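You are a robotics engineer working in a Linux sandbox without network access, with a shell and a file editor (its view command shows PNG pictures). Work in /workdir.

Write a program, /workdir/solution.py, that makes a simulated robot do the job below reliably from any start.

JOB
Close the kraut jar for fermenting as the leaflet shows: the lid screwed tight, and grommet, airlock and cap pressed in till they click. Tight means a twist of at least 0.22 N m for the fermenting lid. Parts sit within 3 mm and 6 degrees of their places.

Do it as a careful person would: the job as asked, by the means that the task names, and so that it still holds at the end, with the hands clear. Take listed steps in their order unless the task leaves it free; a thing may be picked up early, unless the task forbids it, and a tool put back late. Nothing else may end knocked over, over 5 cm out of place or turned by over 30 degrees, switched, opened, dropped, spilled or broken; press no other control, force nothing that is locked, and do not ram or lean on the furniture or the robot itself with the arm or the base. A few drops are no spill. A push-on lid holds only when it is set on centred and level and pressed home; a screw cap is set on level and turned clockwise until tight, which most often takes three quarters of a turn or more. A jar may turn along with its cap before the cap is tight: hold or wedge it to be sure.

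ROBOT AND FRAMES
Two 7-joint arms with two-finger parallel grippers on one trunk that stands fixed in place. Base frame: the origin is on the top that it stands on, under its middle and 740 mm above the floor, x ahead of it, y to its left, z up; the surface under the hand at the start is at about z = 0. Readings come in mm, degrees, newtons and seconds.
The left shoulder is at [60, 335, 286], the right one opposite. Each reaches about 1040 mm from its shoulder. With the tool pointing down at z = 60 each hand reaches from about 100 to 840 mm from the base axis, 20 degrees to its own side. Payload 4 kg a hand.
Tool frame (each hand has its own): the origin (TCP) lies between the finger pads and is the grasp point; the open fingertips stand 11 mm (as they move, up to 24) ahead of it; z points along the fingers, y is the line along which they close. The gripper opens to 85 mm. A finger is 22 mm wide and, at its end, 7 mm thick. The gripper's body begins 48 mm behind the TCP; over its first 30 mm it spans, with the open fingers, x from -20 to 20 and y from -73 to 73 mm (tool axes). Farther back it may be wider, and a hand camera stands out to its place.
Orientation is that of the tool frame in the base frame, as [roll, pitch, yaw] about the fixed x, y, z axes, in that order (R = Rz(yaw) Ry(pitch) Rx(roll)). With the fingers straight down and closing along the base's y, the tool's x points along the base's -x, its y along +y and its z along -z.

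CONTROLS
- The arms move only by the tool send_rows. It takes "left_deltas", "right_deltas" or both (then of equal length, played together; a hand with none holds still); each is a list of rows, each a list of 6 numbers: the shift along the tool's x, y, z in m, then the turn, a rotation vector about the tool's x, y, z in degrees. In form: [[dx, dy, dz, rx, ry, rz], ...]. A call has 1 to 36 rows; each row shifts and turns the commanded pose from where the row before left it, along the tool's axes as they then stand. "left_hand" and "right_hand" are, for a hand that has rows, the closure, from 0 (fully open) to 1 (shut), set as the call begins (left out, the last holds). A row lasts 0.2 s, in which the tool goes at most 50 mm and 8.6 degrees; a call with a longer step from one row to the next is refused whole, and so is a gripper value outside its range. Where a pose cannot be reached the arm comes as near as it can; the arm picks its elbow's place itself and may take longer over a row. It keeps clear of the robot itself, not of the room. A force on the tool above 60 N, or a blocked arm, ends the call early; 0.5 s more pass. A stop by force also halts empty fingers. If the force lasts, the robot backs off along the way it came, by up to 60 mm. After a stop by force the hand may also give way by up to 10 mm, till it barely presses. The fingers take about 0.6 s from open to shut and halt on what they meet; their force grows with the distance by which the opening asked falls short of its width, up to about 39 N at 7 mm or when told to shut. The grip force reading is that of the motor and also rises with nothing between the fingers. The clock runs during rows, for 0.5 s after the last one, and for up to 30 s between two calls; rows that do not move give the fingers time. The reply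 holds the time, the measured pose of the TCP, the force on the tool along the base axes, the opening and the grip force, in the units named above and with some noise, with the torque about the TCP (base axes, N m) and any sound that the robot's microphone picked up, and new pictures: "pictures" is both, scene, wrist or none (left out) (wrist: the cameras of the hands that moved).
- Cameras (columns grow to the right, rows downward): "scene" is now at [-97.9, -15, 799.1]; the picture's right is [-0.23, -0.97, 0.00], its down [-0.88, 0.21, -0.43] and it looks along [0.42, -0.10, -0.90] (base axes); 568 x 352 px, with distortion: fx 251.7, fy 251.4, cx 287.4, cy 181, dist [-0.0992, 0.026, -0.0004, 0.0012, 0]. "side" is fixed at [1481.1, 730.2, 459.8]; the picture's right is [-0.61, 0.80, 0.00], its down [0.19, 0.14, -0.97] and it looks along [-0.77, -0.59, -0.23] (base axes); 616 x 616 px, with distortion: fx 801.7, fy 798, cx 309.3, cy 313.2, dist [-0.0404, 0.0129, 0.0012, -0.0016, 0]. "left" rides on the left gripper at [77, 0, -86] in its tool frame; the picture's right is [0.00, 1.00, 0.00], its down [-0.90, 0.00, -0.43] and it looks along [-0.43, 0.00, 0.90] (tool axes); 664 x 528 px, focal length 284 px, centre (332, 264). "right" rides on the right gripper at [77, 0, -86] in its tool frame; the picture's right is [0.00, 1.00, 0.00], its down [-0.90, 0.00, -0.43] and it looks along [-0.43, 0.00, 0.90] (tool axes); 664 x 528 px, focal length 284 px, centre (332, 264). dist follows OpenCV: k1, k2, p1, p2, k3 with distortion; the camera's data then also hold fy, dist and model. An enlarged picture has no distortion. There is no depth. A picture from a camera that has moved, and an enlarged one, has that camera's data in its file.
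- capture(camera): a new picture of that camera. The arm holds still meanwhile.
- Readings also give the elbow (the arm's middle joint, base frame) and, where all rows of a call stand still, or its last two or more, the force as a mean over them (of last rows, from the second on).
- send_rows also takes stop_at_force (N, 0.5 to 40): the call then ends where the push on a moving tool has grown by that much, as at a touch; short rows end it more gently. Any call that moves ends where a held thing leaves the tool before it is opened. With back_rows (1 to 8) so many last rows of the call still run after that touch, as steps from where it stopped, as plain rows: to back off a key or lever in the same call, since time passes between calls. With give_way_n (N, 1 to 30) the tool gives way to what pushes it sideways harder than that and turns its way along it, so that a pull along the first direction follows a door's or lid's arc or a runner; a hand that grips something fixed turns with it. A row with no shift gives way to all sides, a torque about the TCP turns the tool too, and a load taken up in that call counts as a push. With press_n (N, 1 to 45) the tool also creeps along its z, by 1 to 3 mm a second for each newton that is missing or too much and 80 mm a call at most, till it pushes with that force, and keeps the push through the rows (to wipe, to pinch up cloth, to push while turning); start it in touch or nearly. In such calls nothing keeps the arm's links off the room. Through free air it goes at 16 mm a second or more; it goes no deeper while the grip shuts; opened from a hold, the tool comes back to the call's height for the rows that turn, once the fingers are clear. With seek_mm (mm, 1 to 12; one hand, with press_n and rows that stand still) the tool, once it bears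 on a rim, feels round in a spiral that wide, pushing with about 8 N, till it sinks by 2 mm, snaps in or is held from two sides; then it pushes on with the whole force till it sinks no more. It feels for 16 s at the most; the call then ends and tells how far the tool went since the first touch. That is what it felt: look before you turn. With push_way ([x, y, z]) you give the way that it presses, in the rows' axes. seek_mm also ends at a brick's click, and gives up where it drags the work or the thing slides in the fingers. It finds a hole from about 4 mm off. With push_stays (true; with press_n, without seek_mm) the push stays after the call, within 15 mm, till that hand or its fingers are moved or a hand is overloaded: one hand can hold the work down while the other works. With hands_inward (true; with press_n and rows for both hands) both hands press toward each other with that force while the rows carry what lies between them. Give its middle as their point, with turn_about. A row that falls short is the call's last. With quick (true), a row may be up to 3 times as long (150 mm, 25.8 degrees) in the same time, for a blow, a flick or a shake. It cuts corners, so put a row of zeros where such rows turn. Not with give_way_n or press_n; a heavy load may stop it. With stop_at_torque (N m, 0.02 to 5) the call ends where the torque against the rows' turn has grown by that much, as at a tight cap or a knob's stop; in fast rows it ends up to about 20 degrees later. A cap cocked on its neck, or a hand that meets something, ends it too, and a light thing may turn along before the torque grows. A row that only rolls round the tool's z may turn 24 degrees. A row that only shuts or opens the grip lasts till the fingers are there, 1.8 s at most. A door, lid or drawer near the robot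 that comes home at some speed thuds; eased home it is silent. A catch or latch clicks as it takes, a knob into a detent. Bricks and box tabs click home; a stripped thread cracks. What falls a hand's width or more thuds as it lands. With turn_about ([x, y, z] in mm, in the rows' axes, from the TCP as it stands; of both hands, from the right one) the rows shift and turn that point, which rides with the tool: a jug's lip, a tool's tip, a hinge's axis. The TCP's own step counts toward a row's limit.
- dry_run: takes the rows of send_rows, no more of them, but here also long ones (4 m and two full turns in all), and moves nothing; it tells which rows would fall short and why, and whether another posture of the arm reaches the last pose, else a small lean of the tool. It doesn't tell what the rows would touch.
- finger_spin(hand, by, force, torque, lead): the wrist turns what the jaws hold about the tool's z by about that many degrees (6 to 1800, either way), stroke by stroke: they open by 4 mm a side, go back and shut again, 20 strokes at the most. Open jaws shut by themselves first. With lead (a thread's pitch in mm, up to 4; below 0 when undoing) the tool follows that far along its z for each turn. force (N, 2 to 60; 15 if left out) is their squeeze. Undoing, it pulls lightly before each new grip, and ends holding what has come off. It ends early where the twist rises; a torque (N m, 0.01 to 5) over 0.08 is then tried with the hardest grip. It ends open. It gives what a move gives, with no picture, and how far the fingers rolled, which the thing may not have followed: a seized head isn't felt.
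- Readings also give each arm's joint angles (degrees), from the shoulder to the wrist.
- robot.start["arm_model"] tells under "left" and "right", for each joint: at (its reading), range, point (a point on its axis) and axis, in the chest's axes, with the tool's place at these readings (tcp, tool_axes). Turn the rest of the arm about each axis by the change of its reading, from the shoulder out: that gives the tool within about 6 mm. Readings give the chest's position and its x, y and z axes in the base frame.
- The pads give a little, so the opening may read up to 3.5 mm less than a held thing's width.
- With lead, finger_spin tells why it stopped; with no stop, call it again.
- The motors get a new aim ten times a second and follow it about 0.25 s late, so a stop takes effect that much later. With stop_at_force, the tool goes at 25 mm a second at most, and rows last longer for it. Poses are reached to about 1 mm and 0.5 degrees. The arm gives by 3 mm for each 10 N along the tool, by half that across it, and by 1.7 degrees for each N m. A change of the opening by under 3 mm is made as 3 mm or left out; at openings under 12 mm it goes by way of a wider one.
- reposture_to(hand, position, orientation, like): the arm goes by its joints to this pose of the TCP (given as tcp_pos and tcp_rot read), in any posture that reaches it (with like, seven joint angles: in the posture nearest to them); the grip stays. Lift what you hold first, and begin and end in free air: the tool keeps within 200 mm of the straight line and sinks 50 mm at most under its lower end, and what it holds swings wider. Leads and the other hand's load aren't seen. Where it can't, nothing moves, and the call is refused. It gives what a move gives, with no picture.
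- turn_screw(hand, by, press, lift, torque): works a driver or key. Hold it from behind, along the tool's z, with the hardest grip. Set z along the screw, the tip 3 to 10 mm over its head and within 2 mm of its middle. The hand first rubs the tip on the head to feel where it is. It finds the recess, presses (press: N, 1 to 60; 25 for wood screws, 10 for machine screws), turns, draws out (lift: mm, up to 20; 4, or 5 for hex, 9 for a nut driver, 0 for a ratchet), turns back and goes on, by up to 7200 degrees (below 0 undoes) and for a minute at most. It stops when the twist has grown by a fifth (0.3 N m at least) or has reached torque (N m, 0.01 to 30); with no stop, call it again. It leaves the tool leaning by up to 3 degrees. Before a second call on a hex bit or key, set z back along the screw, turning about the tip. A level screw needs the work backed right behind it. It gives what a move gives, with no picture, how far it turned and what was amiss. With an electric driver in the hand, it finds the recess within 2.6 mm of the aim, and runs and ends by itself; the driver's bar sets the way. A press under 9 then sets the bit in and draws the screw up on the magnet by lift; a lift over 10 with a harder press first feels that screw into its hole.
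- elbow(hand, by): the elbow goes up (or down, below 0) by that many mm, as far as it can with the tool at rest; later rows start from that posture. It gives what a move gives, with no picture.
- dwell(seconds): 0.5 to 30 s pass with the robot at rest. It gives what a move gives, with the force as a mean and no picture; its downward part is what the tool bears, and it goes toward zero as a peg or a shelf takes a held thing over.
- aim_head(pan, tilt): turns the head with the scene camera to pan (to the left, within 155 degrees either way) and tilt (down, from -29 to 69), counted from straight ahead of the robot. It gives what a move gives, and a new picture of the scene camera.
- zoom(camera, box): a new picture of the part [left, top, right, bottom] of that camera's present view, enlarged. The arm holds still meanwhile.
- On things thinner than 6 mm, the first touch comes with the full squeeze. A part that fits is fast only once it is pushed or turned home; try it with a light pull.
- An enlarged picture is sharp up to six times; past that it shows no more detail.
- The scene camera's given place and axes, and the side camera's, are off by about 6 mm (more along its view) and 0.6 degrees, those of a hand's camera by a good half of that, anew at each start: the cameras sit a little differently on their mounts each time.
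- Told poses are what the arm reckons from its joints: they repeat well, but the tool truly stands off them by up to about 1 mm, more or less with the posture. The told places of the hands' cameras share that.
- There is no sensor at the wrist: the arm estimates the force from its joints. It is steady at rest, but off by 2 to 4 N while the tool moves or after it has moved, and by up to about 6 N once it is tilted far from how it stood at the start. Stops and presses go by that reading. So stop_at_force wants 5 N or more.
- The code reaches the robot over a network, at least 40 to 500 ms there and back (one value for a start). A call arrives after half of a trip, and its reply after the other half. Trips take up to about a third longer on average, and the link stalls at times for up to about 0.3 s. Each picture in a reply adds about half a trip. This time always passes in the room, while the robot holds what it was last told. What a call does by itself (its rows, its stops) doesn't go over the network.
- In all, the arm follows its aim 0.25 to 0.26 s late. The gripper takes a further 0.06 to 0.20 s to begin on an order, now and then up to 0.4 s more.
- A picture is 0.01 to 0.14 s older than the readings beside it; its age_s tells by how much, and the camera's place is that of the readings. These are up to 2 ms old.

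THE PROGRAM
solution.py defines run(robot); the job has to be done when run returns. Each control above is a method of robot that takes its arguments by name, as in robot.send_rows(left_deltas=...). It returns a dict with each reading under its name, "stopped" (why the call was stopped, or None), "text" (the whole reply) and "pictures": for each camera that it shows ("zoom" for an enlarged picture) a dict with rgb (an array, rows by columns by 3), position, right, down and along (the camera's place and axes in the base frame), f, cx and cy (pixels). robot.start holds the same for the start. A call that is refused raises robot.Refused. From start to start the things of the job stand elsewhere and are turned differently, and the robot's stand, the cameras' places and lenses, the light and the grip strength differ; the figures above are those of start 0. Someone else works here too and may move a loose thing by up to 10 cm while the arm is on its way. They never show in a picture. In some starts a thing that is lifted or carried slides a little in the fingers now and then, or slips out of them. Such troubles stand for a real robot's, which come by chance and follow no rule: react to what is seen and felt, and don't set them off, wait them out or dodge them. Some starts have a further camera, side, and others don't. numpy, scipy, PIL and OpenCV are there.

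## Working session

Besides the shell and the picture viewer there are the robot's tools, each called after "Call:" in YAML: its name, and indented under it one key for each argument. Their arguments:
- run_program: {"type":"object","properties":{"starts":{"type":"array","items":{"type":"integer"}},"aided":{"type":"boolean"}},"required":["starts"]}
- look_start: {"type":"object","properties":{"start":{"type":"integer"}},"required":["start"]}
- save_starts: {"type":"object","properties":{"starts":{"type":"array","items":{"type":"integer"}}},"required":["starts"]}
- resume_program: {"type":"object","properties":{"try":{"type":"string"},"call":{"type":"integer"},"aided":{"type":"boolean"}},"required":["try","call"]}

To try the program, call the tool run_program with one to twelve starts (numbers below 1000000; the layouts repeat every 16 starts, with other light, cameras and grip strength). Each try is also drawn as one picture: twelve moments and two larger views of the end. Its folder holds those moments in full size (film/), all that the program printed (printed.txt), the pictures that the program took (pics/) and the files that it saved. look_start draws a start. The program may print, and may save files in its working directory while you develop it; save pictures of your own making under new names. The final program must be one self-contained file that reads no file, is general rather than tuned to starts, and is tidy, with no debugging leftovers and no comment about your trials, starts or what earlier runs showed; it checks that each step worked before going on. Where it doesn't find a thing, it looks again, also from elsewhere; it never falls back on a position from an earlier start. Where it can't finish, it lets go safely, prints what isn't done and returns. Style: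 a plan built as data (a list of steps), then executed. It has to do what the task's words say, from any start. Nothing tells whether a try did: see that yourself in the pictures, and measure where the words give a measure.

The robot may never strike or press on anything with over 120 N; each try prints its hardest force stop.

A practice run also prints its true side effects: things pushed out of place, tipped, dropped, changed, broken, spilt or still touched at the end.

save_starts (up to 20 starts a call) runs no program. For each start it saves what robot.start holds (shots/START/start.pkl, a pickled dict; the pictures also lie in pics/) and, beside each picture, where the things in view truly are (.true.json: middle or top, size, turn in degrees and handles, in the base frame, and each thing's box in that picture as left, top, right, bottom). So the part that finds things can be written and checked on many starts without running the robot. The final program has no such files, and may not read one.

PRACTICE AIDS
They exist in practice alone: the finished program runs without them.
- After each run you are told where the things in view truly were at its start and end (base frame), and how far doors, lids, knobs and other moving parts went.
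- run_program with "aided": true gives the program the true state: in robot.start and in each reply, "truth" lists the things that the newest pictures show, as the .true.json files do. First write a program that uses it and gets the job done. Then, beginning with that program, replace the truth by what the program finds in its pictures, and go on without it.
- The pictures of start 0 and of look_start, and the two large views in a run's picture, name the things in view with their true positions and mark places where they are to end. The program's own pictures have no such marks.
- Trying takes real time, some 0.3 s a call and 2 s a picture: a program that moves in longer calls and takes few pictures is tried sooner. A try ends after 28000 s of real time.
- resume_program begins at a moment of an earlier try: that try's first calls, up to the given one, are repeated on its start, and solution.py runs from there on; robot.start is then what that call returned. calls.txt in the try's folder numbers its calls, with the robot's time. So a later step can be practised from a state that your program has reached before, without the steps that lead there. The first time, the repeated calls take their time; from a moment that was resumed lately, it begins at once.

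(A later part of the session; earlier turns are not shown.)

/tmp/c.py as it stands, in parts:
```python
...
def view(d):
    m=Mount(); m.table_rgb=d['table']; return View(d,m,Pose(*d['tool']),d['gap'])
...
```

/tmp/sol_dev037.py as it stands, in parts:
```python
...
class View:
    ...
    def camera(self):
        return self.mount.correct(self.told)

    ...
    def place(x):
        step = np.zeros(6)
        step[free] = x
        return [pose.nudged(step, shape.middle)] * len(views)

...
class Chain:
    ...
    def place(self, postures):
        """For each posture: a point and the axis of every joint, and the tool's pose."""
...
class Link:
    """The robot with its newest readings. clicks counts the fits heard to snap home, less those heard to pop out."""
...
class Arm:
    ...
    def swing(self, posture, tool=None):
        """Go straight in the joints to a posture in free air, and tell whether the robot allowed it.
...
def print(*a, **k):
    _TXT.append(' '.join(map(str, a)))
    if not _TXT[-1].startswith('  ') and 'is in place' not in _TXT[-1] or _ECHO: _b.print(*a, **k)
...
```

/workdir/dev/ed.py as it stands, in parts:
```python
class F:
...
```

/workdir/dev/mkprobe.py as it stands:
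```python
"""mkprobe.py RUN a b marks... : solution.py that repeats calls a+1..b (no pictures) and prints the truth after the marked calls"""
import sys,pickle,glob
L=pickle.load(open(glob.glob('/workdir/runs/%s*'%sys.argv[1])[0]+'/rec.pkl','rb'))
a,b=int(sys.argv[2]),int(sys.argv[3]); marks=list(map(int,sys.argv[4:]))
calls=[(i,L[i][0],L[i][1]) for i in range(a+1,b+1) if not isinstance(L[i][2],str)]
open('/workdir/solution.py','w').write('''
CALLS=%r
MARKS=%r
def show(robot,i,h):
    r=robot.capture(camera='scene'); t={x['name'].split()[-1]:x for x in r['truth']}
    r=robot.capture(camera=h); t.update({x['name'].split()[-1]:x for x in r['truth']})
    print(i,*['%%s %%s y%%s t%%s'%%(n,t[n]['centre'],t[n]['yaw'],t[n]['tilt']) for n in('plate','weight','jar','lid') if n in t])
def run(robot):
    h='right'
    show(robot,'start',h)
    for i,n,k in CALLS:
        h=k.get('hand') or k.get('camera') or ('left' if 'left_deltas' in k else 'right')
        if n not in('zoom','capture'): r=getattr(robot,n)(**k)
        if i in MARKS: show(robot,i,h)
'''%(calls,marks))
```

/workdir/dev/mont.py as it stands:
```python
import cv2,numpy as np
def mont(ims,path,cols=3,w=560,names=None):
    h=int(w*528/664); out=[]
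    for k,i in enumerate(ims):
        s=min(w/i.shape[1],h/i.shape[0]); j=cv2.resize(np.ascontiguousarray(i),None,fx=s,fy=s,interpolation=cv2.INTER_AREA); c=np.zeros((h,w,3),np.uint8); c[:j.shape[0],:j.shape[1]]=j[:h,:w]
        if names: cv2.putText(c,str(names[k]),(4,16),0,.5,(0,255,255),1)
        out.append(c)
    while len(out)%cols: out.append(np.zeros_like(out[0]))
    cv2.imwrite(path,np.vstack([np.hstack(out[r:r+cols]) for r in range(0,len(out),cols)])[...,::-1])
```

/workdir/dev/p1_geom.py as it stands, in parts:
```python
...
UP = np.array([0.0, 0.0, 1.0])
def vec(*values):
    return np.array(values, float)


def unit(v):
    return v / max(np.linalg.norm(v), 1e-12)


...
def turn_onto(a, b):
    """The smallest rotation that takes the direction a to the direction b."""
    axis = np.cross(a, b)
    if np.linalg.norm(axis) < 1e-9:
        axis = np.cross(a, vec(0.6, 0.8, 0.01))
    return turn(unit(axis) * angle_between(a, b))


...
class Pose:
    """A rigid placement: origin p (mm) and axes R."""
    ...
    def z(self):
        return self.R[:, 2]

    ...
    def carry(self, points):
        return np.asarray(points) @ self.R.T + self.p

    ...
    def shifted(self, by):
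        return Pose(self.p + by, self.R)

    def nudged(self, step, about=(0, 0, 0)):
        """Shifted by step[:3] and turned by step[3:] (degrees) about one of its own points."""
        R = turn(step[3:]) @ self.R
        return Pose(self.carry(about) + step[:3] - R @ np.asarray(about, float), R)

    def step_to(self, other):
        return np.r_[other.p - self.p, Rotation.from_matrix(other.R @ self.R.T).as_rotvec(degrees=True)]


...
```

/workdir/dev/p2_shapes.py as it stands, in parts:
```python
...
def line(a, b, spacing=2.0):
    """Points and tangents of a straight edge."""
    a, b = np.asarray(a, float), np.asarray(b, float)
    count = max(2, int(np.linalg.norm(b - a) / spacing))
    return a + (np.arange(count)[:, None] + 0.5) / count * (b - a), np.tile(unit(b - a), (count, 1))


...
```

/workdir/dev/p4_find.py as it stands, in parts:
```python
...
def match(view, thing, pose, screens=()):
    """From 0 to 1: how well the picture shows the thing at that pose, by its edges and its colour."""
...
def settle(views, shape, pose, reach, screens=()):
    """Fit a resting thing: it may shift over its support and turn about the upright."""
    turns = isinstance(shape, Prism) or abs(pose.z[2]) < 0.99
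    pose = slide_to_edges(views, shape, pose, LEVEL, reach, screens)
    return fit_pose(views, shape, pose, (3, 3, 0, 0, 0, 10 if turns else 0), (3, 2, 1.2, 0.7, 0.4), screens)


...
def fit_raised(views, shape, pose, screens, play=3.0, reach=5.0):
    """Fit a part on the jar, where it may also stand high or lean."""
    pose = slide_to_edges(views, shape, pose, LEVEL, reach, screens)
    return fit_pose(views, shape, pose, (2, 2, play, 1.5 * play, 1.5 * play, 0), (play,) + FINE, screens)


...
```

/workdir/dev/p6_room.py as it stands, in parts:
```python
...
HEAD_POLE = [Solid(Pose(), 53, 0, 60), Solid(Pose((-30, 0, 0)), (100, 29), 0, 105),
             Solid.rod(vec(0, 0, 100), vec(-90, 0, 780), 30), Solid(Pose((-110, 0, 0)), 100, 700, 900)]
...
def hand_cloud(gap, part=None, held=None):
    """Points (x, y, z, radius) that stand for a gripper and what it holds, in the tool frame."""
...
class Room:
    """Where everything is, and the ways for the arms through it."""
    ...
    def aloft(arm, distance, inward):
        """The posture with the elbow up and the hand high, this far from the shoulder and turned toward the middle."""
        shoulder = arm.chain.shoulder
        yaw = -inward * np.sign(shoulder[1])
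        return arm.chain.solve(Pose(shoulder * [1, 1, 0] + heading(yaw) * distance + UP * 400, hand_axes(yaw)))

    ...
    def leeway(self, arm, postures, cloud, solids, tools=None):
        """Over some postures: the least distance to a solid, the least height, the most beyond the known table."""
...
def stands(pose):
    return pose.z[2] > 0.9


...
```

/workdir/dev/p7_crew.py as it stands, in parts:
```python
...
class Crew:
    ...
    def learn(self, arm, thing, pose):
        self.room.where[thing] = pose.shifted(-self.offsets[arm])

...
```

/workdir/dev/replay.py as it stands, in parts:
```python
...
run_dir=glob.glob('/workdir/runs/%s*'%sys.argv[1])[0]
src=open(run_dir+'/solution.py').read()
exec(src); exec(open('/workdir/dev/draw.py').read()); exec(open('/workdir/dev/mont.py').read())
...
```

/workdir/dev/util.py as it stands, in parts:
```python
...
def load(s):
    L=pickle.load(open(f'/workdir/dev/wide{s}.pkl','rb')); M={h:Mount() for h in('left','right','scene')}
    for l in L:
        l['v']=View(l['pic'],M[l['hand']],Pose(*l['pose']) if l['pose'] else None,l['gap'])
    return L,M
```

```bash
cd /workdir/dev; cat ed.py build.sh; python3 - <<'E'
from ed import F
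r=F('p4_find.py')
r('''    """Set a hand camera's mount so that its sightings of each standing thing meet in one place."""''',
'''    """Set a hand camera's mount so that its sightings of each standing thing meet in one place.
    What they leave open, such as a turn about the tool's axis, stays as it is told."""''')
r('''        return np.r_[np.ravel([at[:2] - ray * at[2] for at, ray in seen]), x[:3] / 20, x[3:6] / 2, x[6:] / 100]

    mount.error = least_squares(misses, np.zeros(6 + 2 * len(groups)), loss="soft_l1", f_scale=0.3).x[:6]
    return len(marks)''',
'''        off = np.ravel([at[:2] - ray * at[2] for at, ray in seen]) / 0.3
        return np.r_[0.5 * np.arcsinh(off), x[:6] / (2.5, 2.5, 5, 0.3, 0.3, 0.3), x[6:] / 100]

    mount.error = least_squares(misses, np.zeros(6 + 2 * len(groups))).x[:6]''')
E
sed -i "s|^src=open(run_dir+'/solution.py').read()|import os; src=open('/workdir/solution.py' if os.environ.get('NEW') else run_dir+'/solution.py').read()|" replay.py; ./build.sh dev; cd ..; mkdir -p /tmp/rep; ls -d runs/037_* runs/036_start{96,98,105,100} | xargs -n1 basename | grep -v 116 | xargs -P2 -I{} sh -c 'NEW=1 OMP_NUM_THREADS=1 python3 dev/replay.py {} 700 9999 > /tmp/rep/{}.txt 2>&1'; grep -h offsets /tmp/rep/*.txt | sed 's/array//g; s/ \+/ /g' | cut -c1-170; grep -c . /tmp/rep/*.txt; grep DIVERGED /tmp/rep/*
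```

```text
class F:
    def __init__(s,f): s.f='/workdir/dev/'+f; s.s=open(s.f).read()
    def __call__(s,a,b):
        assert s.s.count(a)==1,(s.s.count(a),a)
        s.s=s.s.replace(a,b); open(s.f,'w').write(s.s)
#!/bin/sh
# usage: build.sh [dev]
cd /workdir/dev
cat p0_head.py p1_geom.py p2_shapes.py p2b_parts.py p3_view.py p4_find.py p5_arm.py p6_room.py p7_crew.py p8_job.py > /workdir/solution.py
[ "$1" = dev ] && cat trace.py >> /workdir/solution.py
python -m py_compile /workdir/solution.py && wc -l /workdir/solution.py
1929 /workdir/solution.py
 #44 t146 offsets [('right', ([ 1. , -0.1, 0. ]), ([ 2.3, -0.8, 1.2, 0.1, 0.1, -0. ])), ('left', ([-1. , 0.1, 0. ]), ([-0.5, -0.6, -2.9, 0.3, -0.1, -0.1]))]
 #43 t126 offsets [('right', ([ 0.1, -0.9, 0. ]), ([-1.9, 0.1, 0.3, -0.1, -0.3, -0. ])), ('left', ([-0.1, 0.9, 0. ]), ([-3.2, -0.5, -0.9, 0. , -0.2, -0. ]))]
 #44 t124 offsets [('right', ([-0.6, 0.4, 0. ]), ([-0.3, 0.5, 1.8, -0.4, 0.1, -0. ])), ('left', ([ 0.6, -0.4, 0. ]), ([ 3.2, -0.7, -0.1, -0.3, 0. , -0.1]))]
 #44 t129 offsets [('right', ([-0.1, -0.9, 0. ]), ([ 4.7, -1.8, -3.1, 0. , 0. , -0.2])), ('left', ([0.1, 0.9, 0. ]), ([ 0. , -0.5, -0.9, -0.2, -0.2, -0.2]))]
 #43 t123 offsets [('right', ([ 0.2, -0.2, 0. ]), ([-4. , -2.8, -0.7, 0.1, -0.2, -0. ])), ('left', ([-0.2, 0.2, 0. ]), ([-1.1, 0.2, 3.4, -0.2, 0.1, 0.1]))]
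 #44 t125 offsets [('right', ([ 0.2, -0.9, 0. ]), ([ 2.8, 0.8, 3.8, -0. , -0.2, -0.1])), ('left', ([-0.2, 0.9, 0. ]), ([ 2.9, -2.7, 0.3, -0.1, 0.1, -0. ]))]
 #43 t133 offsets [('right', ([0.4, 0.5, 0. ]), ([-1.2, -1. , 1.1, 0.3, 0.2, 0.1])), ('left', ([-0.4, -0.5, 0. ]), ([-3. , 1.4, 2.8, 0.2, -0.1, 0. ]))]
 #43 t123 offsets [('right', ([0.1, 0.6, 0. ]), ([-2.9, -0.1, -0.7, -0.3, 0.1, 0.1])), ('left', ([-0.1, -0.6, 0. ]), ([-2.1, -0.8, 4.8, -0.3, -0.2, -0.1]))]
 #43 t122 offsets [('right', ([0.8, 1.1, 0. ]), ([-3.7, 1.8, -1. , -0.1, -0.2, -0. ])), ('left', ([-0.8, -1.1, 0. ]), ([ 1.9, -1.7, -1.3, 0.1, 0.2, 0.1]))]
 #43 t129 offsets [('right', ([ 0.2, -0.9, 0. ]), ([-1.9, 1.3, 4.1, -0. , 0. , 0.1])), ('left', ([-0.2, 0.9, 0. ]), ([-2.1, 1.1, 8.2, 0.2, 0.2, 0. ]))]
 #43 t121 offsets [('right', ([0.7, 0.1, 0. ]), ([ 0.1, -1.5, -1.6, 0. , -0.2, -0. ])), ('left', ([-0.7, -0.1, 0. ]), ([ -2.3, -2.4, -10.8, -0. , 0. , 0.1]))]
 #44 t129 offsets [('right', ([ 0.2, -0.9, 0. ]), ([ 4.7, -1.8, -2.9, 0. , 0. , -0.2])), ('left', ([-0.2, 0.9, 0. ]), ([ 0.1, -0.9, 0.1, -0.2, -0.2, -0.2]))]
 #44 t130 offsets [('right', ([-0.1, -0.3, 0. ]), ([-2.2, 0. , 4.3, 0.1, 0. , 0. ])), ('left', ([0.1, 0.3, 0. ]), ([-1.5, -0.8, 5.6, -0.1, -0.1, -0. ]))]
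/tmp/rep/036_start100.txt:16
/tmp/rep/036_start105.txt:16
/tmp/rep/036_start96.txt:16
/tmp/rep/036_start98.txt:16
/tmp/rep/037_start103.txt:127
/tmp/rep/037_start104.txt:88
/tmp/rep/037_start106.txt:75
/tmp/rep/037_start112.txt:16
/tmp/rep/037_start113.txt:128
/tmp/rep/037_start114.txt:120
/tmp/rep/037_start115.txt:25
/tmp/rep/037_start98.txt:63
/tmp/rep/037_start99.txt:24
/tmp/rep/036_start100.txt:DIVERGED 45 reposture_to send_rows
/tmp/rep/036_start105.txt:DIVERGED 44 reposture_to send_rows
/tmp/rep/036_start96.txt:DIVERGED 45 reposture_to send_rows
/tmp/rep/036_start98.txt:DIVERGED 45 reposture_to send_rows
/tmp/rep/037_start104.txt:DIVERGED 253 reposture_to zoom
/tmp/rep/037_start106.txt:DIVERGED 223 reposture_to send_rows
/tmp/rep/037_start112.txt:DIVERGED 47 zoom reposture_to
/tmp/rep/037_start115.txt:DIVERGED 73 reposture_to send_rows
/tmp/rep/037_start98.txt:DIVERGED 196 reposture_to send_rows
/tmp/rep/037_start99.txt:DIVERGED 72 reposture_to zoom
```

```bash
cd /workdir; for s in 103 104 106 113 114 98; do echo == $s; paste <(grep -E "measure|in hand" runs/037_start$s/trace.txt | sed -E 's/ t[0-9]+//; s/\[[^]]*\] tilt [0-9.]+ change/ch/; s/tipped.*//; s/ +/ /g' | awk '{printf "%-58s\n",$0}') <(grep -E "measure|in hand" /tmp/rep/037_start$s.txt | sed -E 's/.*(change|slid)//; s/tipped.*//; s/ +/ /g') | grep -v "	$"; done | head -120
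```

```text
== 103
 #47 measure left plate 0.89 ch [-0.4 0.5 0. ]            	 [-0.7 0.4 0. ]
 #54 in hand plate 0.87 slid [ 0.2 0.8 -0. ]              	 [ 0.2 0.9 -0.2] 
 #57 in hand plate 0.86 slid [-0. -0.1 -0.1]              	 [-0. -0.1 -0.1] 
 #70 measure left weight 0.94 ch [-0.8 0.3 0. ]           	 [-0.9 0.4 0. ]
 #77 in hand weight 0.95 slid [-1.1 -1.2 0.8]             	 [-1.1 -1. 0.6] 
 #79 measure left plate 0.90 ch [-0.1 -0.1 0.5]           	 [ 0.5 -0.2 0.5]
 #82 in hand weight 0.98 slid [ 0.3 0.2 -0.6]             	 [ 0.3 0.2 -0.6] 
 #100 measure right seal 0.95 ch [-0.3 0.7 0. ]           	 [-0.1 0.8 0. ]
 #104 measure right seal 0.02 ch [0. 0. 0.]               	 [0. 0. 0.]
 #105 measure right bell 0.92 ch [0. 1. 0.]               	 [0.1 0.4 0. ]
 #121 measure right seal 0.96 ch [-0.2 0.1 0. ]           	 [-0.1 0.1 0. ]
 #128 in hand seal 0.85 slid [-0.5 0.3 0.5]               	 [-0.6 0.4 0.5] 
 #131 in hand seal 0.84 slid [-0.1 0.2 -0.5]              	 [-0.1 0.2 -0.5] 
 #165 measure right lid 0.96 ch [-0.4 1.2 0. ]            	 [-0.4 0.9 0. ]
 #172 in hand lid 0.84 slid [-0. 0.8 0.3]                 	 [-0. 0.9 0.3] 
 #174 measure right seal 1.00 ch [ 0.4 -0.1 0.1]          	 [ 0.2 -0.1 0. ]
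 #177 in hand lid 0.83 slid [-0.4 -0.1 0.3]               	 [-0.4 -0.1 0.3] 
 #201 measure right grommet 0.92 ch [ 0.5 -0.2 0. ]       	 [ 0.3 -0.2 0. ]
 #208 in hand grommet 0.86 slid [ 1.2 2. -0.7]            	 [ 1.2 2.2 -0.7] 
 #210 measure right lid 0.97 ch [ 0.1 -0.2 -0.2]          	 [ 0. -0.1 -0.2]
 #213 in hand grommet 0.82 slid [ 0.1 -0.9 -0.1]          	 [ 0. -1. -0.1] 
 #245 measure left cup 0.77 ch [ 0.1 -1.2 0. ]            	 [ 0.2 -1.6 0. ]
 #254 in hand cup 0.82 slid [ 0.7 -0.6 -1.1]              	 [ 0.8 -0.4 -1.3] 
 #256 measure left grommet 1.00 ch [ 0.1 -0.3 0.1]        	 [-0.4 0.2 0.2]
 #259 in hand cup 0.70 slid [-0.1 -0.2 0. ]               	 [-0.1 -0.2 0. ] 
 #290 measure right bell 0.95 ch [ 0.4 -0.2 0. ]          	 [0.4 0.4 0. ]
 #297 in hand bell 0.94 slid [-0.3 0.4 1. ]               	 [-0.3 0.5 1. ] 
 #299 measure right cup 0.95 ch [-0.6 -0.3 0.3]           	 [-0.4 -0.1 0. ]
 #302 in hand bell 0.90 slid [ 0.2 -0.2 0.6]              	 [ 0.2 -0.2 0.5] 
 #315 measure left cap 0.89 ch [-0.2 0.3 0. ]             	 [-0.4 0.3 0. ]
 #323 in hand cap 0.91 slid [-0.1 0.8 -0.1]               	 [-0. 0.9 -0.2] 
 #325 measure left cup 0.90 ch [0.1 0.3 0.3]              	 [-0.2 -0.1 0.4]
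 #328 in hand cap 0.95 slid [-0.3 -0.4 0.1]               	 [-0.2 -0.4 0.1] 
== 104
 #48 measure right plate 0.85 ch [-0.3 0.5 0. ]           	 [-0.5 0.7 0. ]
 #56 in hand plate 0.85 slid [-0.5 0.2 0.4]               	 [-0.4 0. 0.2] 
 #59 in hand plate 0.84 slid [-0.2 -0.1 -0.3]             	 [-0.2 -0.1 -0.3] 
 #72 measure right weight 0.95 ch [0.3 2.4 0. ]           	 [0.2 1.2 0. ]
 #79 in hand weight 0.99 slid [-0.8 0.1 0.6]              	 [-0.7 0. 0.4] 
 #81 measure right plate 0.94 ch [ 0.1 -1.1 -0.2]         	 [ 0.1 -0.6 -0.2]
 #84 in hand weight 0.97 slid [-0.3 0.3 -0.5]             	 [-0.3 0.3 -0.5] 
 #103 measure left seal 0.88 ch [-2.1 4.7 0. ]            	 [-0.7 2.4 0. ]
 #110 in hand seal 0.88 slid [-1.4 0. 1.2]                	 [-1.5 -0.1 1.1] 
 #113 in hand seal 0.86 slid [ 0. -0. 0.2]                	 [ 0. -0. 0.2] 
 #148 measure right lid 0.89 ch [1.8 5. 0. ]              	 [1.1 2. 0. ]
 #156 in hand lid 0.88 slid [0.1 0.2 0.7]                 	 [0.1 0.1 0.5] 
 #158 measure right seal 0.87 ch [ 0.7 -1.2 0.2]          	 [ 0.5 -0.8 0. ]
 #161 in hand lid 0.89 slid [-0.2 -0.2 -0.2]              	 [-0.2 -0.2 -0.2] 
 #185 measure right grommet 0.88 ch [-0.7 -0.9 0. ]       	 [-0.1 -0.3 0. ]
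 #192 in hand grommet 0.80 slid [-0.5 0.4 0.8]            	 [-0.4 0.2 0.6] 
 #194 measure right lid 0.97 ch [ 0.9 -0.3 -0.2]          	 [ 0.6 0.1 -0.2]
 #197 in hand grommet 0.88 slid [ 0.4 -0.5 -0.8]          	 [ 0.4 -0.4 -0.8] 
 #226 measure left cup 0.84 ch [-2.4 0.2 0. ]             	 [-1.9 -0.2 0. ]
 #235 in hand cup 0.68 slid [1. 0.8 0.1]                  	 [ 0.9 0.7 -0.1] 
 #237 measure left grommet 0.90 ch [-3.7 0.2 0.3]         	 [-3.8 0.4 0.4]
 #240 in hand cup 0.55 slid [0.1 0.2 0. ]                 	 [0.1 0.2 0. ] 
== 106
 #48 measure left plate 0.92 ch [0.6 1.9 0. ]             	 [0.6 0.6 0. ]
 #55 in hand plate 0.89 slid [0.3 0.3 1.2]                	 [0.4 0.6 0.9] 
 #58 in hand plate 0.93 slid [ 0. 0.2 -0.3]               	 [ 0. 0.3 -0.4] 
 #71 measure left weight 0.95 ch [-1.2 0.5 0. ]           	 [-0.4 0.2 0. ]
 #78 in hand weight 0.98 slid [-0.6 0.3 1.4]              	 [-0.5 0.6 1.2] 
 #80 measure left plate 0.92 ch [-0.3 -0.2 -0.4]          	 [ 0. -0. -0.5]
 #83 in hand weight 0.97 slid [0. 0.2 0.1]                	 [0. 0.2 0.1] 
 #101 measure right seal 0.81 ch [ 1.3 -1.1 0. ]          	 [ 0.9 -1. 0. ]
 #106 reposture_to [417.6, -197.1, 167.6] F [0.7, -0.4, 0.2] gap 0.0 stopped (right hand): the held thing left the tool; the commanded pose is now the measured	 #106 reposture_to [417.6, -197.1, 167.6] F [0.7, -0.4, 0.2] gap 0.0 stopped (right hand): the held thing left the tool; the commanded pose is now the measured
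 #122 measure right seal 0.89 ch [-0.4 -0.7 0. ]          	 [-0. -0.6 0. ]
 #129 in hand seal 0.90 slid [-1.2 0.6 1.1]               	 [-1.2 0.9 1.1] 
 #132 in hand seal 0.89 slid [ 0.3 0. -0.3]               	 [ 0.3 0.1 -0.2] 
 #166 measure right lid 0.59 ch [1. 0.8 0. ]              	 [ 0.6 -0.1 0. ]
 #173 in hand lid 0.84 slid [-0. 0.6 2. ]                 	 [-0. 0.9 2. ] 
 #175 measure right seal 0.75 ch [ 0. -0.4 -0.3]          	 [-0. -0.5 -0.4]
 #178 in hand lid 0.84 slid [-0.8 0.1 -0.4]               	 [-0.8 0.1 -0.4] 
 #202 measure right grommet 0.77 ch [-1.9 -0.4 0. ]       	 [-1. 0. 0.]
 #209 in hand grommet 0.85 slid [-0.7 0.4 2.2]            	 [0. 1. 1.5] 
 #211 measure right lid 0.95 ch [ 0.2 -0.8 -0.8]          	 [ 0.2 -0.6 -0.8]
 #214 in hand grommet 0.81 slid [ 1.3 -0.1 -1.6]          	 [ 2.2 -0.2 -2.5] 
 #217 in hand grommet 0.84 slid [-0.5 0.1 0.7]            	 [-1.8 -0. 1.9] 
== 113
 #47 measure right plate 0.81 ch [ 0. -0.9 0. ]           	 [ 0.4 -0.1 0. ]
 #54 in hand plate 0.83 slid [ 0. 0.4 -0.1]               	 [-0. 0.4 0.1] 
 #57 in hand plate 0.81 slid [-0.4 0.2 0. ]               	 [-0.4 0.2 0. ] 
 #69 measure right weight 0.96 ch [2.1 1.6 0. ]           	 [ 0.9 -1.5 0. ]
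 #76 in hand weight 0.98 slid [-0.7 0.3 0.4]              	 [-0.7 0.4 0.6] 
 #78 measure right plate 0.89 ch [-0.1 0.7 0.7]           	 [0. 0.6 0.7]
 #81 in hand weight 0.96 slid [ 0.4 -0.1 -0.3]            	 [ 0.4 -0.1 -0.3] 
 #110 measure right seal 0.88 ch [1.7 0.6 0. ]            	 [ 1.4 -0.3 0. ]
 #117 in hand seal 0.86 slid [-0.5 0.2 0.4]               	 [-0.5 0.2 0.6] 
 #120 in hand seal 0.85 slid [ 0. 0.3 -0.2]               	 [ 0. 0.3 -0.2] 
 #154 measure left lid 0.81 ch [0.4 2.1 0. ]              	 [1.5 0.9 0. ]
 #161 in hand lid 0.93 slid [-0.2 0.4 0.5]                	 [-0.2 0.4 0.5] 
 #163 measure left seal 0.95 ch [-0.2 0.1 -0.8]           	 [ 0.1 0.5 -0.8]
 #166 in hand lid 0.90 slid [-0.2 0. 0.2]                 	 [-0.2 0. 0.2] 
 #190 measure left grommet 0.89 ch [ 0.1 -0.5 0. ]        	 [0.5 1. 0. ]
 #197 in hand grommet 0.85 slid [-1.2 1.3 2.2]            	 [-1.1 1.4 2.1] 
 #199 measure left lid 0.96 ch [-0.4 -0.1 -0.8]           	 [-0.2 0.3 -0.9]
 #202 in hand grommet 0.74 slid [ 1. -0.4 -1.5]           	 [ 0.9 -0.5 -1.4] 
 #205 in hand grommet 0.83 slid [-1.1 -0.4 1. ]           	 [-1.1 -0.4 1. ] 
 #208 in hand grommet 0.84 slid [ 0.3 0.2 -0.1]           	 [ 0.3 0.2 -0.1] 
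 #241 measure right cup 0.78 ch [-0.6 -0.1 0. ]           	 [-0.9 -0.8 0. ]
 #249 in hand cup 0.87 slid [-0.4 -0.2 1. ]               	 [-0.4 -0.1 1.2] 
 #251 measure right grommet 1.00 ch [-1.2 -3. -0.1]       	 [-0.9 -2.9 -0.3]
 #254 in hand cup 0.90 slid [-0.3 0.1 -0.1]               	 [-0.3 0.1 -0.1] 
 #288 measure right bell 0.90 ch [-0.8 -3. 0. ]           	 [-0.6 -2.9 0. ]
 #295 in hand bell 0.92 slid [ 0.7 -0.9 0.9]              	 [ 0.6 -0.9 1.1] 
 #297 measure right cup 0.97 ch [ 1.1 -0.3 0.7]           	 [ 0.6 -0.4 0.7]
 #300 in hand bell 0.93 slid [ 0. 0.4 -0.7]               	 [-0. 0.4 -0.6] 
 #313 measure right cap 0.90 ch [-0. 0.4 0. ]             	 [0. 0.5 0. ]
 #321 in hand cap 0.96 slid [-0.1 0.2 -0.3]               	 [-0.1 0.3 -0.1] 
 #323 measure right cup 0.89 ch [-1.6 0. -0. ]            	 [-1.3 0.1 -0. ]
 #326 in hand cap 0.95 slid [-0.1 0.1 0.3]                	 [-0.1 0.1 0.3] 
== 114
 #48 measure left plate 0.85 ch [0.5 2.4 0. ]             	 [0.7 1.7 0. ]
 #56 in hand plate 0.86 slid [-0.2 -0.1 0.5]              	 [-0.2 0.2 0.7] 
 #59 in hand plate 0.83 slid [ 0.2 -0. -0.4]              	 [ 0.2 -0.1 -0.4] 
 #73 measure left weight 0.98 ch [-0.4 2.3 0. ]           	 [-0.3 1.9 0. ]
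 #81 in hand weight 0.89 slid [-0.6 0.3 0.5]              	 [-0.7 0.3 0.5] 
 #83 measure left plate 0.92 ch [ 0.6 0.7 -0.3]           	 [ 0. 0.2 -0.2]
 #86 in hand weight 0.80 slid [ 0.2 0. -0.1]              	 [ 0.2 0. -0.1] 
```

```bash
cd /workdir/dev; sed -n 1,88p p1_geom.py | grep -n "def nudged" -A8; python3 - <<'E'
from ed import F
r=F('p6_room.py')
r('''def stands(pose):
    return pose.z[2] > 0.9


def lies(pose):
    return abs(pose.z[2]) <= 0.9


''','')
r=F('p4_find.py')
r('''def share_in_view(view''','''def stands(pose):
    return pose.z[2] > 0.9


def lies(pose):
    return abs(pose.z[2]) <= 0.9


def share_in_view(view''')
r('''def best_fit(thing, group):
    """The resting pose that suits all pictures of a group of sightings best, and how well."""
''','''def best_rest(views, thing, guesses, reach, screens=()):
    """How well the best of some resting poses suits the pictures, and that pose. A lying one is also tried end for end."""
    shape, fits = thing.shape, []
    turned = [(guess.nudged(vec(0, 0, 0, 0, 0, 180), shape.belly), 0.04) for guess in guesses if lies(guess)]
    for guess, doubt in [(guess, 0.0) for guess in guesses] + turned:
        pose = settle(views, shape, guess, reach, screens)
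        fits.append((np.mean([match(view, thing, pose, screens) for view in views]) - doubt, pose))
    return max(fits, key=lambda fit: fit[0])


def best_fit(thing, group):
    """How well the best resting pose suits all pictures of a group of sightings, and that pose."""
''')
r('''    fits = [settle(views, thing.shape, guess, 6) for guess in guesses]
    return max(((np.mean([match(view, thing, pose) for view in views]), pose) for pose in fits), key=lambda fit: fit[0])
''','''    return best_rest(views, thing, guesses, 6)
''')
r=F('p2_shapes.py')
r('''        self.radius, self.height = self.profile.max(0)
''','''        self.radius, self.height = self.profile.max(0)
        self.belly = UP * self.profile[self.profile[:, 0] == self.radius, 1].mean()
''')
r=F('p7_crew.py')
r('''        if pose.p[2] > 60:
            pose = fit_raised([view], shape, pose, screens, play=0.3)
        else:
            pose = settle([view], shape, pose, 8, screens)
        score = match(view, thing, pose, screens)
        if score > 0.45:
            self.learn(arm, thing, pose)
        return score
''','''        if pose.p[2] > 60:
            fit = fit_raised([view], shape, pose, screens, play=0.3)
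            score, sight = match(view, thing, fit, screens), unit(fit.p - view.camera.p) * [1, 1, 0]
            fit = fit.shifted(0.7 * (sight @ sight) * ((pose.p - fit.p) @ sight) * sight)  # a flat view tells little of depth
        else:
            score, fit = best_rest([view], thing, [pose], 8, screens)
        if score > 0.45:
            self.learn(arm, thing, fit)
        return score
''')
r('''        for arm in self.arms:
            arm.swing(room.aloft(arm, 470, 20))  # the elbow goes inward first, clear of what is beside the robot
            room.marks''','''        for arm in self.arms:
            self.unfold(arm)
            room.marks''')
r('''    def survey(self):''','''    def unfold(self, arm):
        """Swing the elbow to the inside, clear of what is beside and above the robot. The TCP keeps to a straight line."""
        goal = self.room.aloft(arm, 470, 20)
        postures = np.linspace(arm.posture, goal, 2 + int(np.abs(goal - arm.posture)[:6].max() / 30))
        tools = arm.chain.place(postures)[2]
        for posture, tool, place in zip(postures[1:], tools[1:], np.linspace(tools[0].p, tools[-1].p, len(tools))[1:]):
            arm.swing(posture, Pose(place, turn_onto(tool.z, -UP) @ tool.R))

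    def survey(self):''')
r=F('p8_job.py')
r('''        aside = np.linalg.norm((pose.carry(shape.middle) - self.room.where[step.onto].p)[:2])''',
'''        aside = np.linalg.norm((pose.carry(shape.middle) - self.room.where[JAR].p)[:2])''')
r('''how far a part on the jar is off the axis''','''XX''') if False else None
E
cat > /tmp/unf.py <<'E'
exec(open('/workdir/dev/hdr.py').read())
import pickle,glob
np.set_printoptions(precision=0,suppress=True,linewidth=200)
class R: pass
for f in ['037_start116','036_start96','036_start98','037_start104','029_start4']:
    st=pickle.load(open('/workdir/runs/%s/rec.pkl'%f,'rb'))[0][2]; r=R(); r.start=st
    link=Link(r); arms=[Arm(link,s) for s in('right','left')]; room=Room(arms); arm=arms[0]; ch=arm.chain
    goal=room.aloft(arm,470,20)
    postures=np.linspace(arm.posture,goal,2+int(np.abs(goal-arm.posture)[:6].max()/30)); tools=ch.place(postures)[2]
    Q=[postures[0]]
    for q,tool,place in zip(postures[1:],tools[1:],np.linspace(tools[0].p,tools[-1].p,len(tools))[1:]):
        T=Pose(place,turn_onto(tool.z,-UP)@tool.R); q=q.copy()
        for _ in range(30):
            P,A,(t,)=ch.place([q]); J=np.r_[np.radians(np.cross(A[0],t.p-P[0])).T,A[0].T]
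            q+=0.5*np.linalg.pinv(J)@t.step_to(T)
        Q.append(q)
    print(f)
    for name,path in (('old',np.linspace(postures[0],goal,20)),('new',np.vstack([np.linspace(a,b,6) for a,b in zip(Q,Q[1:])]))):
        P,_,t=ch.place(path); print(name,'wrist z max',P[:,5,2].max().round(),'elbow y min',P[:,3,1].min().round(),'elbow x min',P[:,3,0].min().round(),'tcp z',min(x.p[2] for x in t).round(),max(x.p[2] for x in t).round(), 'clear bounds/pole',room.leeway(arm,path,hand_cloud(85),room.bounds)[0].round(),room.leeway(arm,path,hand_cloud(85),HEAD_POLE)[0].round())
    print(np.array(Q))
E
python3 /tmp/unf.py
```

```text
74:    def nudged(self, step, about=(0, 0, 0)):
75-        """Shifted by step[:3] and turned by step[3:] (degrees) about one of its own points."""
76-        R = turn(step[3:]) @ self.R
77-        return Pose(self.carry(about) + step[:3] - R @ np.asarray(about, float), R)
78-
79-    def step_to(self, other):
80-        return np.r_[other.p - self.p, Rotation.from_matrix(other.R @ self.R.T).as_rotvec(degrees=True)]
81-
82-
037_start116
old wrist z max 794.0 elbow y min -344.0 elbow x min -12.0 tcp z 324.0 497.0 clear bounds/pole -48.0 38.0Traceback (most recent call last):
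  File "/tmp/unf.py", line 19, in <module>
    P,_,t=ch.place(path); print(name,'wrist z max',P[:,5,2].max().round(),'elbow y min',P[:,3,1].min().round(),'elbow x min',P[:,3,0].min().round(),'tcp z',min(x.p[2] for x in t).round(),max(x.p[2] for x in t).round(), 'clear bounds/pole',room.leeway(arm,path,hand_cloud(85),room.bounds)[0].round(),room.leeway(arm,path,hand_cloud(85),HEAD_POLE)[0].round())
                                                                                                                                                                                                                                                                                                           ^^^^^^^^^^^^^^^^^^^^^^^^^^^^^^^^^^^^^^^^^^^^^^^^^^^^^^^
AttributeError: 'float' object has no attribute 'round'
```

```bash
cd /workdir/dev; sed -i 's/room.leeway(arm,path,hand_cloud(85),room.bounds)\[0\].round()/round(room.leeway(arm,path,hand_cloud(85),room.bounds)[0])/; s/room.leeway(arm,path,hand_cloud(85),HEAD_POLE)\[0\].round()/round(room.leeway(arm,path,hand_cloud(85),HEAD_POLE)[0])/' /tmp/unf.py; python3 /tmp/unf.py
```

```text
037_start116
old wrist z max 794.0 elbow y min -344.0 elbow x min -12.0 tcp z 324.0 497.0 clear bounds/pole -48 38
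new wrist z max 710.0 elbow y min -442.0 elbow x min 37.0 tcp z 324.0 400.0 clear bounds/pole -65 40
[[-109.  -42.  -66.  100.  -38.   98. -136.]
 [-107.  -31.  -82.   93.  -30.   91. -110.]
 [ -36.   25.  -79.   86.   25.   89. -137.]
 [ -12.   17.  -41.   79.   11.   88.  -85.]
 [   8.   18.  -17.   71.    5.   91.  -42.]
 [  20.   22.   -0.   62.   -0.   96.   -0.]]
036_start96
old wrist z max 710.0 elbow y min -437.0 elbow x min 210.0 tcp z 328.0 400.0 clear bounds/pole -60 40
new wrist z max 710.0 elbow y min -437.0 elbow x min 210.0 tcp z 331.0 400.0 clear bounds/pole -60 40
[[-29.  29. -67.  81.  27.  87. 144.]
 [-15.  24. -46.  75.  17.  88.  97.]
 [  3.  21. -23.  69.   8.  91.  48.]
 [ 20.  22.   0.  62.   0.  96.  -0.]]
036_start98
old wrist z max 709.0 elbow y min -468.0 elbow x min 210.0 tcp z 331.0 400.0 clear bounds/pole -91 40
new wrist z max 709.0 elbow y min -468.0 elbow x min 206.0 tcp z 340.0 400.0 clear bounds/pole -91 40
[[-38.  31. -77.  83.  30.  89. 143.]
 [-22.  23. -53.  77.  18.  89.  97.]
 [ -1.  21. -26.  70.   9.  91.  48.]
 [ 20.  22.   0.  62.  -0.  96.  -0.]]
037_start104
old wrist z max 709.0 elbow y min -436.0 elbow x min 210.0 tcp z 321.0 400.0 clear bounds/pole -59 40
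new wrist z max 709.0 elbow y min -436.0 elbow x min 210.0 tcp z 324.0 400.0 clear bounds/pole -59 40
[[-27.  32. -68.  80.  30.  87. 141.]
 [-14.  25. -47.  74.  18.  88.  95.]
 [  3.  22. -23.  68.   8.  91.  48.]
 [ 20.  22.  -0.  62.  -0.  96.   0.]]
029_start4
old wrist z max 710.0 elbow y min -281.0 elbow x min 210.0 tcp z 278.0 400.0 clear bounds/pole 31 40
new wrist z max 710.0 elbow y min -281.0 elbow x min 193.0 tcp z 278.0 400.0 clear bounds/pole 31 40
[[  36.   30.   63.   87.  -27.   80. -151.]
 [  33.   22.   43.   82.  -15.   82. -102.]
 [  26.   20.   21.   73.   -7.   88.  -51.]
 [  20.   22.    0.   62.    0.   96.   -0.]]
```

```bash
cd /workdir/dev; python3 - <<'E'
from ed import F
r=F('p7_crew.py')
r('''        """Swing the elbow to the inside, clear of what is beside and above the robot. The TCP keeps to a straight line."""
        goal = self.room.aloft(arm, 470, 20)
        postures = np.linspace(arm.posture, goal, 2 + int(np.abs(goal - arm.posture)[:6].max() / 30))
        tools = arm.chain.place(postures)[2]
        for posture, tool, place in zip(postures[1:], tools[1:], np.linspace(tools[0].p, tools[-1].p, len(tools))[1:]):
            arm.swing(posture, Pose(place, turn_onto(tool.z, -UP) @ tool.R))
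''','''        """Swing the elbow to the inside, clear of what is beside the robot, with the hand kept low on the way."""
        goal = self.room.aloft(arm, 470, 20)
        highest = max(tool.p[2] for tool in arm.chain.place([arm.posture, goal])[2])
        for posture in np.linspace(arm.posture, goal, 2 + int(np.abs(goal - arm.posture)[:6].max() / 30))[1:]:
            while arm.chain.place([posture])[2][0].p[2] > highest + 1:
                posture += vec(0, 0, 0, 1, 0, -1, 0) * np.sign(posture)
            arm.swing(posture)
''')
E
python3 - <<'E'
s=open('/tmp/unf.py').read()
a=s.index('    for q,tool,place'); b=s.index('    print(f)')
s=s[:a]+'''    for q in postures[1:].copy():
        while ch.place([q])[2][0].p[2]>401: q+=vec(0,0,0,1,0,-1,0)*np.sign(q)
        Q.append(q)
'''+s[b:]
exec(s)
E
```

```text
037_start116
old wrist z max 794.0 elbow y min -344.0 elbow x min -12.0 tcp z 324.0 497.0 clear bounds/pole -48 38
new wrist z max 710.0 elbow y min -344.0 elbow x min -12.0 tcp z 324.0 405.0 clear bounds/pole 29 39
[[-109.  -42.  -66.  100.  -38.   98. -136.]
 [ -83.  -29.  -53.   97.  -31.   93. -109.]
 [ -57.  -16.  -40.  102.  -23.   80.  -82.]
 [ -32.   -4.  -26.   95.  -15.   79.  -55.]
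 [  -6.    9.  -13.   81.   -8.   85.  -27.]
 [  20.   22.   -0.   62.   -0.   96.   -0.]]
036_start96
old wrist z max 710.0 elbow y min -437.0 elbow x min 210.0 tcp z 328.0 400.0 clear bounds/pole -60 40
new wrist z max 710.0 elbow y min -437.0 elbow x min 210.0 tcp z 328.0 400.0 clear bounds/pole -60 40
[[-29.  29. -67.  81.  27.  87. 144.]
 [-13.  27. -44.  75.  18.  90.  96.]
 [  4.  24. -22.  68.   9.  93.  48.]
 [ 20.  22.  -0.  62.   0.  96.  -0.]]
036_start98
old wrist z max 709.0 elbow y min -468.0 elbow x min 210.0 tcp z 331.0 400.0 clear bounds/pole -91 40
new wrist z max 709.0 elbow y min -468.0 elbow x min 210.0 tcp z 331.0 400.0 clear bounds/pole -91 40
[[-38.  31. -77.  83.  30.  89. 143.]
 [-19.  28. -51.  76.  20.  92.  95.]
 [  1.  25. -26.  69.  10.  94.  48.]
 [ 20.  22.  -0.  62.  -0.  96.  -0.]]
037_start104
old wrist z max 709.0 elbow y min -436.0 elbow x min 210.0 tcp z 321.0 400.0 clear bounds/pole -59 40
new wrist z max 709.0 elbow y min -436.0 elbow x min 210.0 tcp z 321.0 400.0 clear bounds/pole -59 40
[[-27.  32. -68.  80.  30.  87. 141.]
 [-11.  29. -45.  74.  20.  90.  94.]
 [  4.  25. -23.  68.  10.  93.  47.]
 [ 20.  22.  -0.  62.   0.  96.   0.]]
029_start4
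old wrist z max 710.0 elbow y min -281.0 elbow x min 210.0 tcp z 278.0 400.0 clear bounds/pole 31 40
new wrist z max 710.0 elbow y min -281.0 elbow x min 210.0 tcp z 278.0 400.0 clear bounds/pole 31 40
[[  36.   30.   63.   87.  -27.   80. -151.]
 [  30.   27.   42.   79.  -18.   85. -101.]
 [  25.   25.   21.   70.   -9.   91.  -50.]
 [  20.   22.   -0.   62.   -0.   96.    0.]]
```

```bash
cd /workdir; python3 dev/mkprobe.py 037_start104 161 165 162 163 164 165
```

```text
(no output)
```

Call:
resume_program:
  try: "037_start104"
  call: 161
  aided: true

```text
start 104: the program ran to its end; ended at 358 s after 14 calls; force stops 0; side effects: none; picture: runs/039_start104/film.png
truly, at the start (base frame, mm): stemmed press plate middle [463.0, 46.0, 20.0], turned -153.0 degrees; stoneware weight middle [512.0, -49.0, 13.0], turned 139.0 degrees; lip seal middle [656.0, 103.0, 6.0], turned -82.0 degrees; airlock bell middle [483.0, -127.0, 16.0], turned -52.0 degrees; fermenting lid middle [738.0, -147.0, 19.0], turned 36.0 degrees; rubber grommet middle [227.0, 30.0, 10.0], turned -104.0 degrees; airlock cup middle [400.0, 151.0, 19.0], turned -99.0 degrees; airlock cap middle [125.0, -40.0, 7.0], turned 16.0 degrees; fermenting jar leaflet middle [630.0, -360.0, 133.0], turned 179.0 degrees; square kraut jar middle [388.0, -60.0, 68.0], turned 180.0 degrees; airlock block middle [228.0, -110.0, 12.0], turned 180.0 degrees
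truly, at the end (base frame, mm): stemmed press plate middle [390.0, -66.0, 105.0], turned 147.0 degrees; stoneware weight middle [390.0, -67.0, 102.0], turned 147.0 degrees; lip seal middle [388.0, -61.0, 132.0], turned -111.0 degrees; airlock bell middle [483.0, -127.0, 16.0], turned -52.0 degrees; fermenting lid middle [388.0, -60.0, 147.0], turned 66.0 degrees; rubber grommet middle [227.0, 30.0, 10.0], turned -104.0 degrees; airlock cup middle [400.0, 151.0, 19.0], turned -99.0 degrees; airlock cap middle [125.0, -40.0, 7.0], turned 16.0 degrees; square kraut jar middle [388.0, -60.0, 68.0], turned 180.0 degrees; airlock block middle [228.0, -110.0, 12.0], turned 180.0 degrees; fermenting jar leaflet middle [630.0, -360.0, 133.0], turned 179.0 degrees
start plate [388.0, -60.0, 105.0] y146.0 t0 weight [389.0, -61.0, 102.0] y148.0 t0 jar [388.0, -60.0, 68.0] y-180.0 t0 lid [388.0, -61.0, 166.0] y66.0 t0
162 plate [388.0, -60.0, 105.0] y146.0 t0 weight [389.0, -61.0, 102.0] y148.0 t0 jar [388.0, -60.0, 68.0] y-180.0 t0 lid [388.0, -61.0, 163.0] y66.0 t0
163 plate [390.0, -66.0, 105.0] y147.0 t0 weight [390.0, -67.0, 102.0] y147.0 t0 jar [388.0, -60.0, 68.0] y180.0 t0 lid [388.0, -60.0, 147.0] y66.0 t0
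164 plate [390.0, -66.0, 105.0] y147.0 t0 weight [390.0, -67.0, 102.0] y147.0 t0 jar [388.0, -60.0, 68.0] y180.0 t0 lid [388.0, -60.0, 147.0] y66.0 t0
165 plate [390.0, -66.0, 105.0] y147.0 t0 weight [390.0, -67.0, 102.0] y147.0 t0 jar [388.0, -60.0, 68.0] y180.0 t0 lid [388.0, -60.0, 147.0] y66.0 t0
```

Call:
save_starts:
  starts: [500004,500020,500036,500052,500068,500084,500005,500021,500037,500006,500022,500038,500002,500018,500003,500019,500007,500013,500009,500014]

```text
shots/500004: start.pkl, pics/000_scene.true.json, pics/000_right.true.json, pics/000_left.true.json, pics/000_side.true.json
shots/500020: start.pkl, pics/000_scene.true.json, pics/000_right.true.json, pics/000_left.true.json, pics/000_side.true.json
shots/500036: start.pkl, pics/000_scene.true.json, pics/000_right.true.json, pics/000_left.true.json, pics/000_side.true.json
shots/500052: start.pkl, pics/000_scene.true.json, pics/000_right.true.json, pics/000_left.true.json, pics/000_side.true.json
shots/500068: start.pkl, pics/000_scene.true.json, pics/000_right.true.json, pics/000_left.true.json, pics/000_side.true.json
shots/500084: start.pkl, pics/000_scene.true.json, pics/000_right.true.json, pics/000_left.true.json, pics/000_side.true.json
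shots/500005: start.pkl, pics/000_scene.true.json, pics/000_right.true.json, pics/000_left.true.json, pics/000_side.true.json
shots/500021: start.pkl, pics/000_scene.true.json, pics/000_right.true.json, pics/000_left.true.json, pics/000_side.true.json
shots/500037: start.pkl, pics/000_scene.true.json, pics/000_right.true.json, pics/000_left.true.json, pics/000_side.true.json
shots/500006: start.pkl, pics/000_scene.true.json, pics/000_right.true.json, pics/000_left.true.json, pics/000_side.true.json
shots/500022: start.pkl, pics/000_scene.true.json, pics/000_right.true.json, pics/000_left.true.json, pics/000_side.true.json
shots/500038: start.pkl, pics/000_scene.true.json, pics/000_right.true.json, pics/000_left.true.json, pics/000_side.true.json
shots/500002: start.pkl, pics/000_scene.true.json, pics/000_right.true.json, pics/000_left.true.json, pics/000_side.true.json
shots/500018: start.pkl, pics/000_scene.true.json, pics/000_right.true.json, pics/000_left.true.json, pics/000_side.true.json
shots/500003: start.pkl, pics/000_scene.true.json, pics/000_right.true.json, pics/000_left.true.json, pics/000_side.true.json
shots/500019: start.pkl, pics/000_scene.true.json, pics/000_right.true.json, pics/000_left.true.json, pics/000_side.true.json
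shots/500007: start.pkl, pics/000_scene.true.json, pics/000_right.true.json, pics/000_left.true.json, pics/000_side.true.json
shots/500013: start.pkl, pics/000_scene.true.json, pics/000_right.true.json, pics/000_left.true.json, pics/000_side.true.json
shots/500009: start.pkl, pics/000_scene.true.json, pics/000_right.true.json, pics/000_left.true.json, pics/000_side.true.json
shots/500014: start.pkl, pics/000_scene.true.json, pics/000_right.true.json, pics/000_left.true.json, pics/000_side.true.json
```

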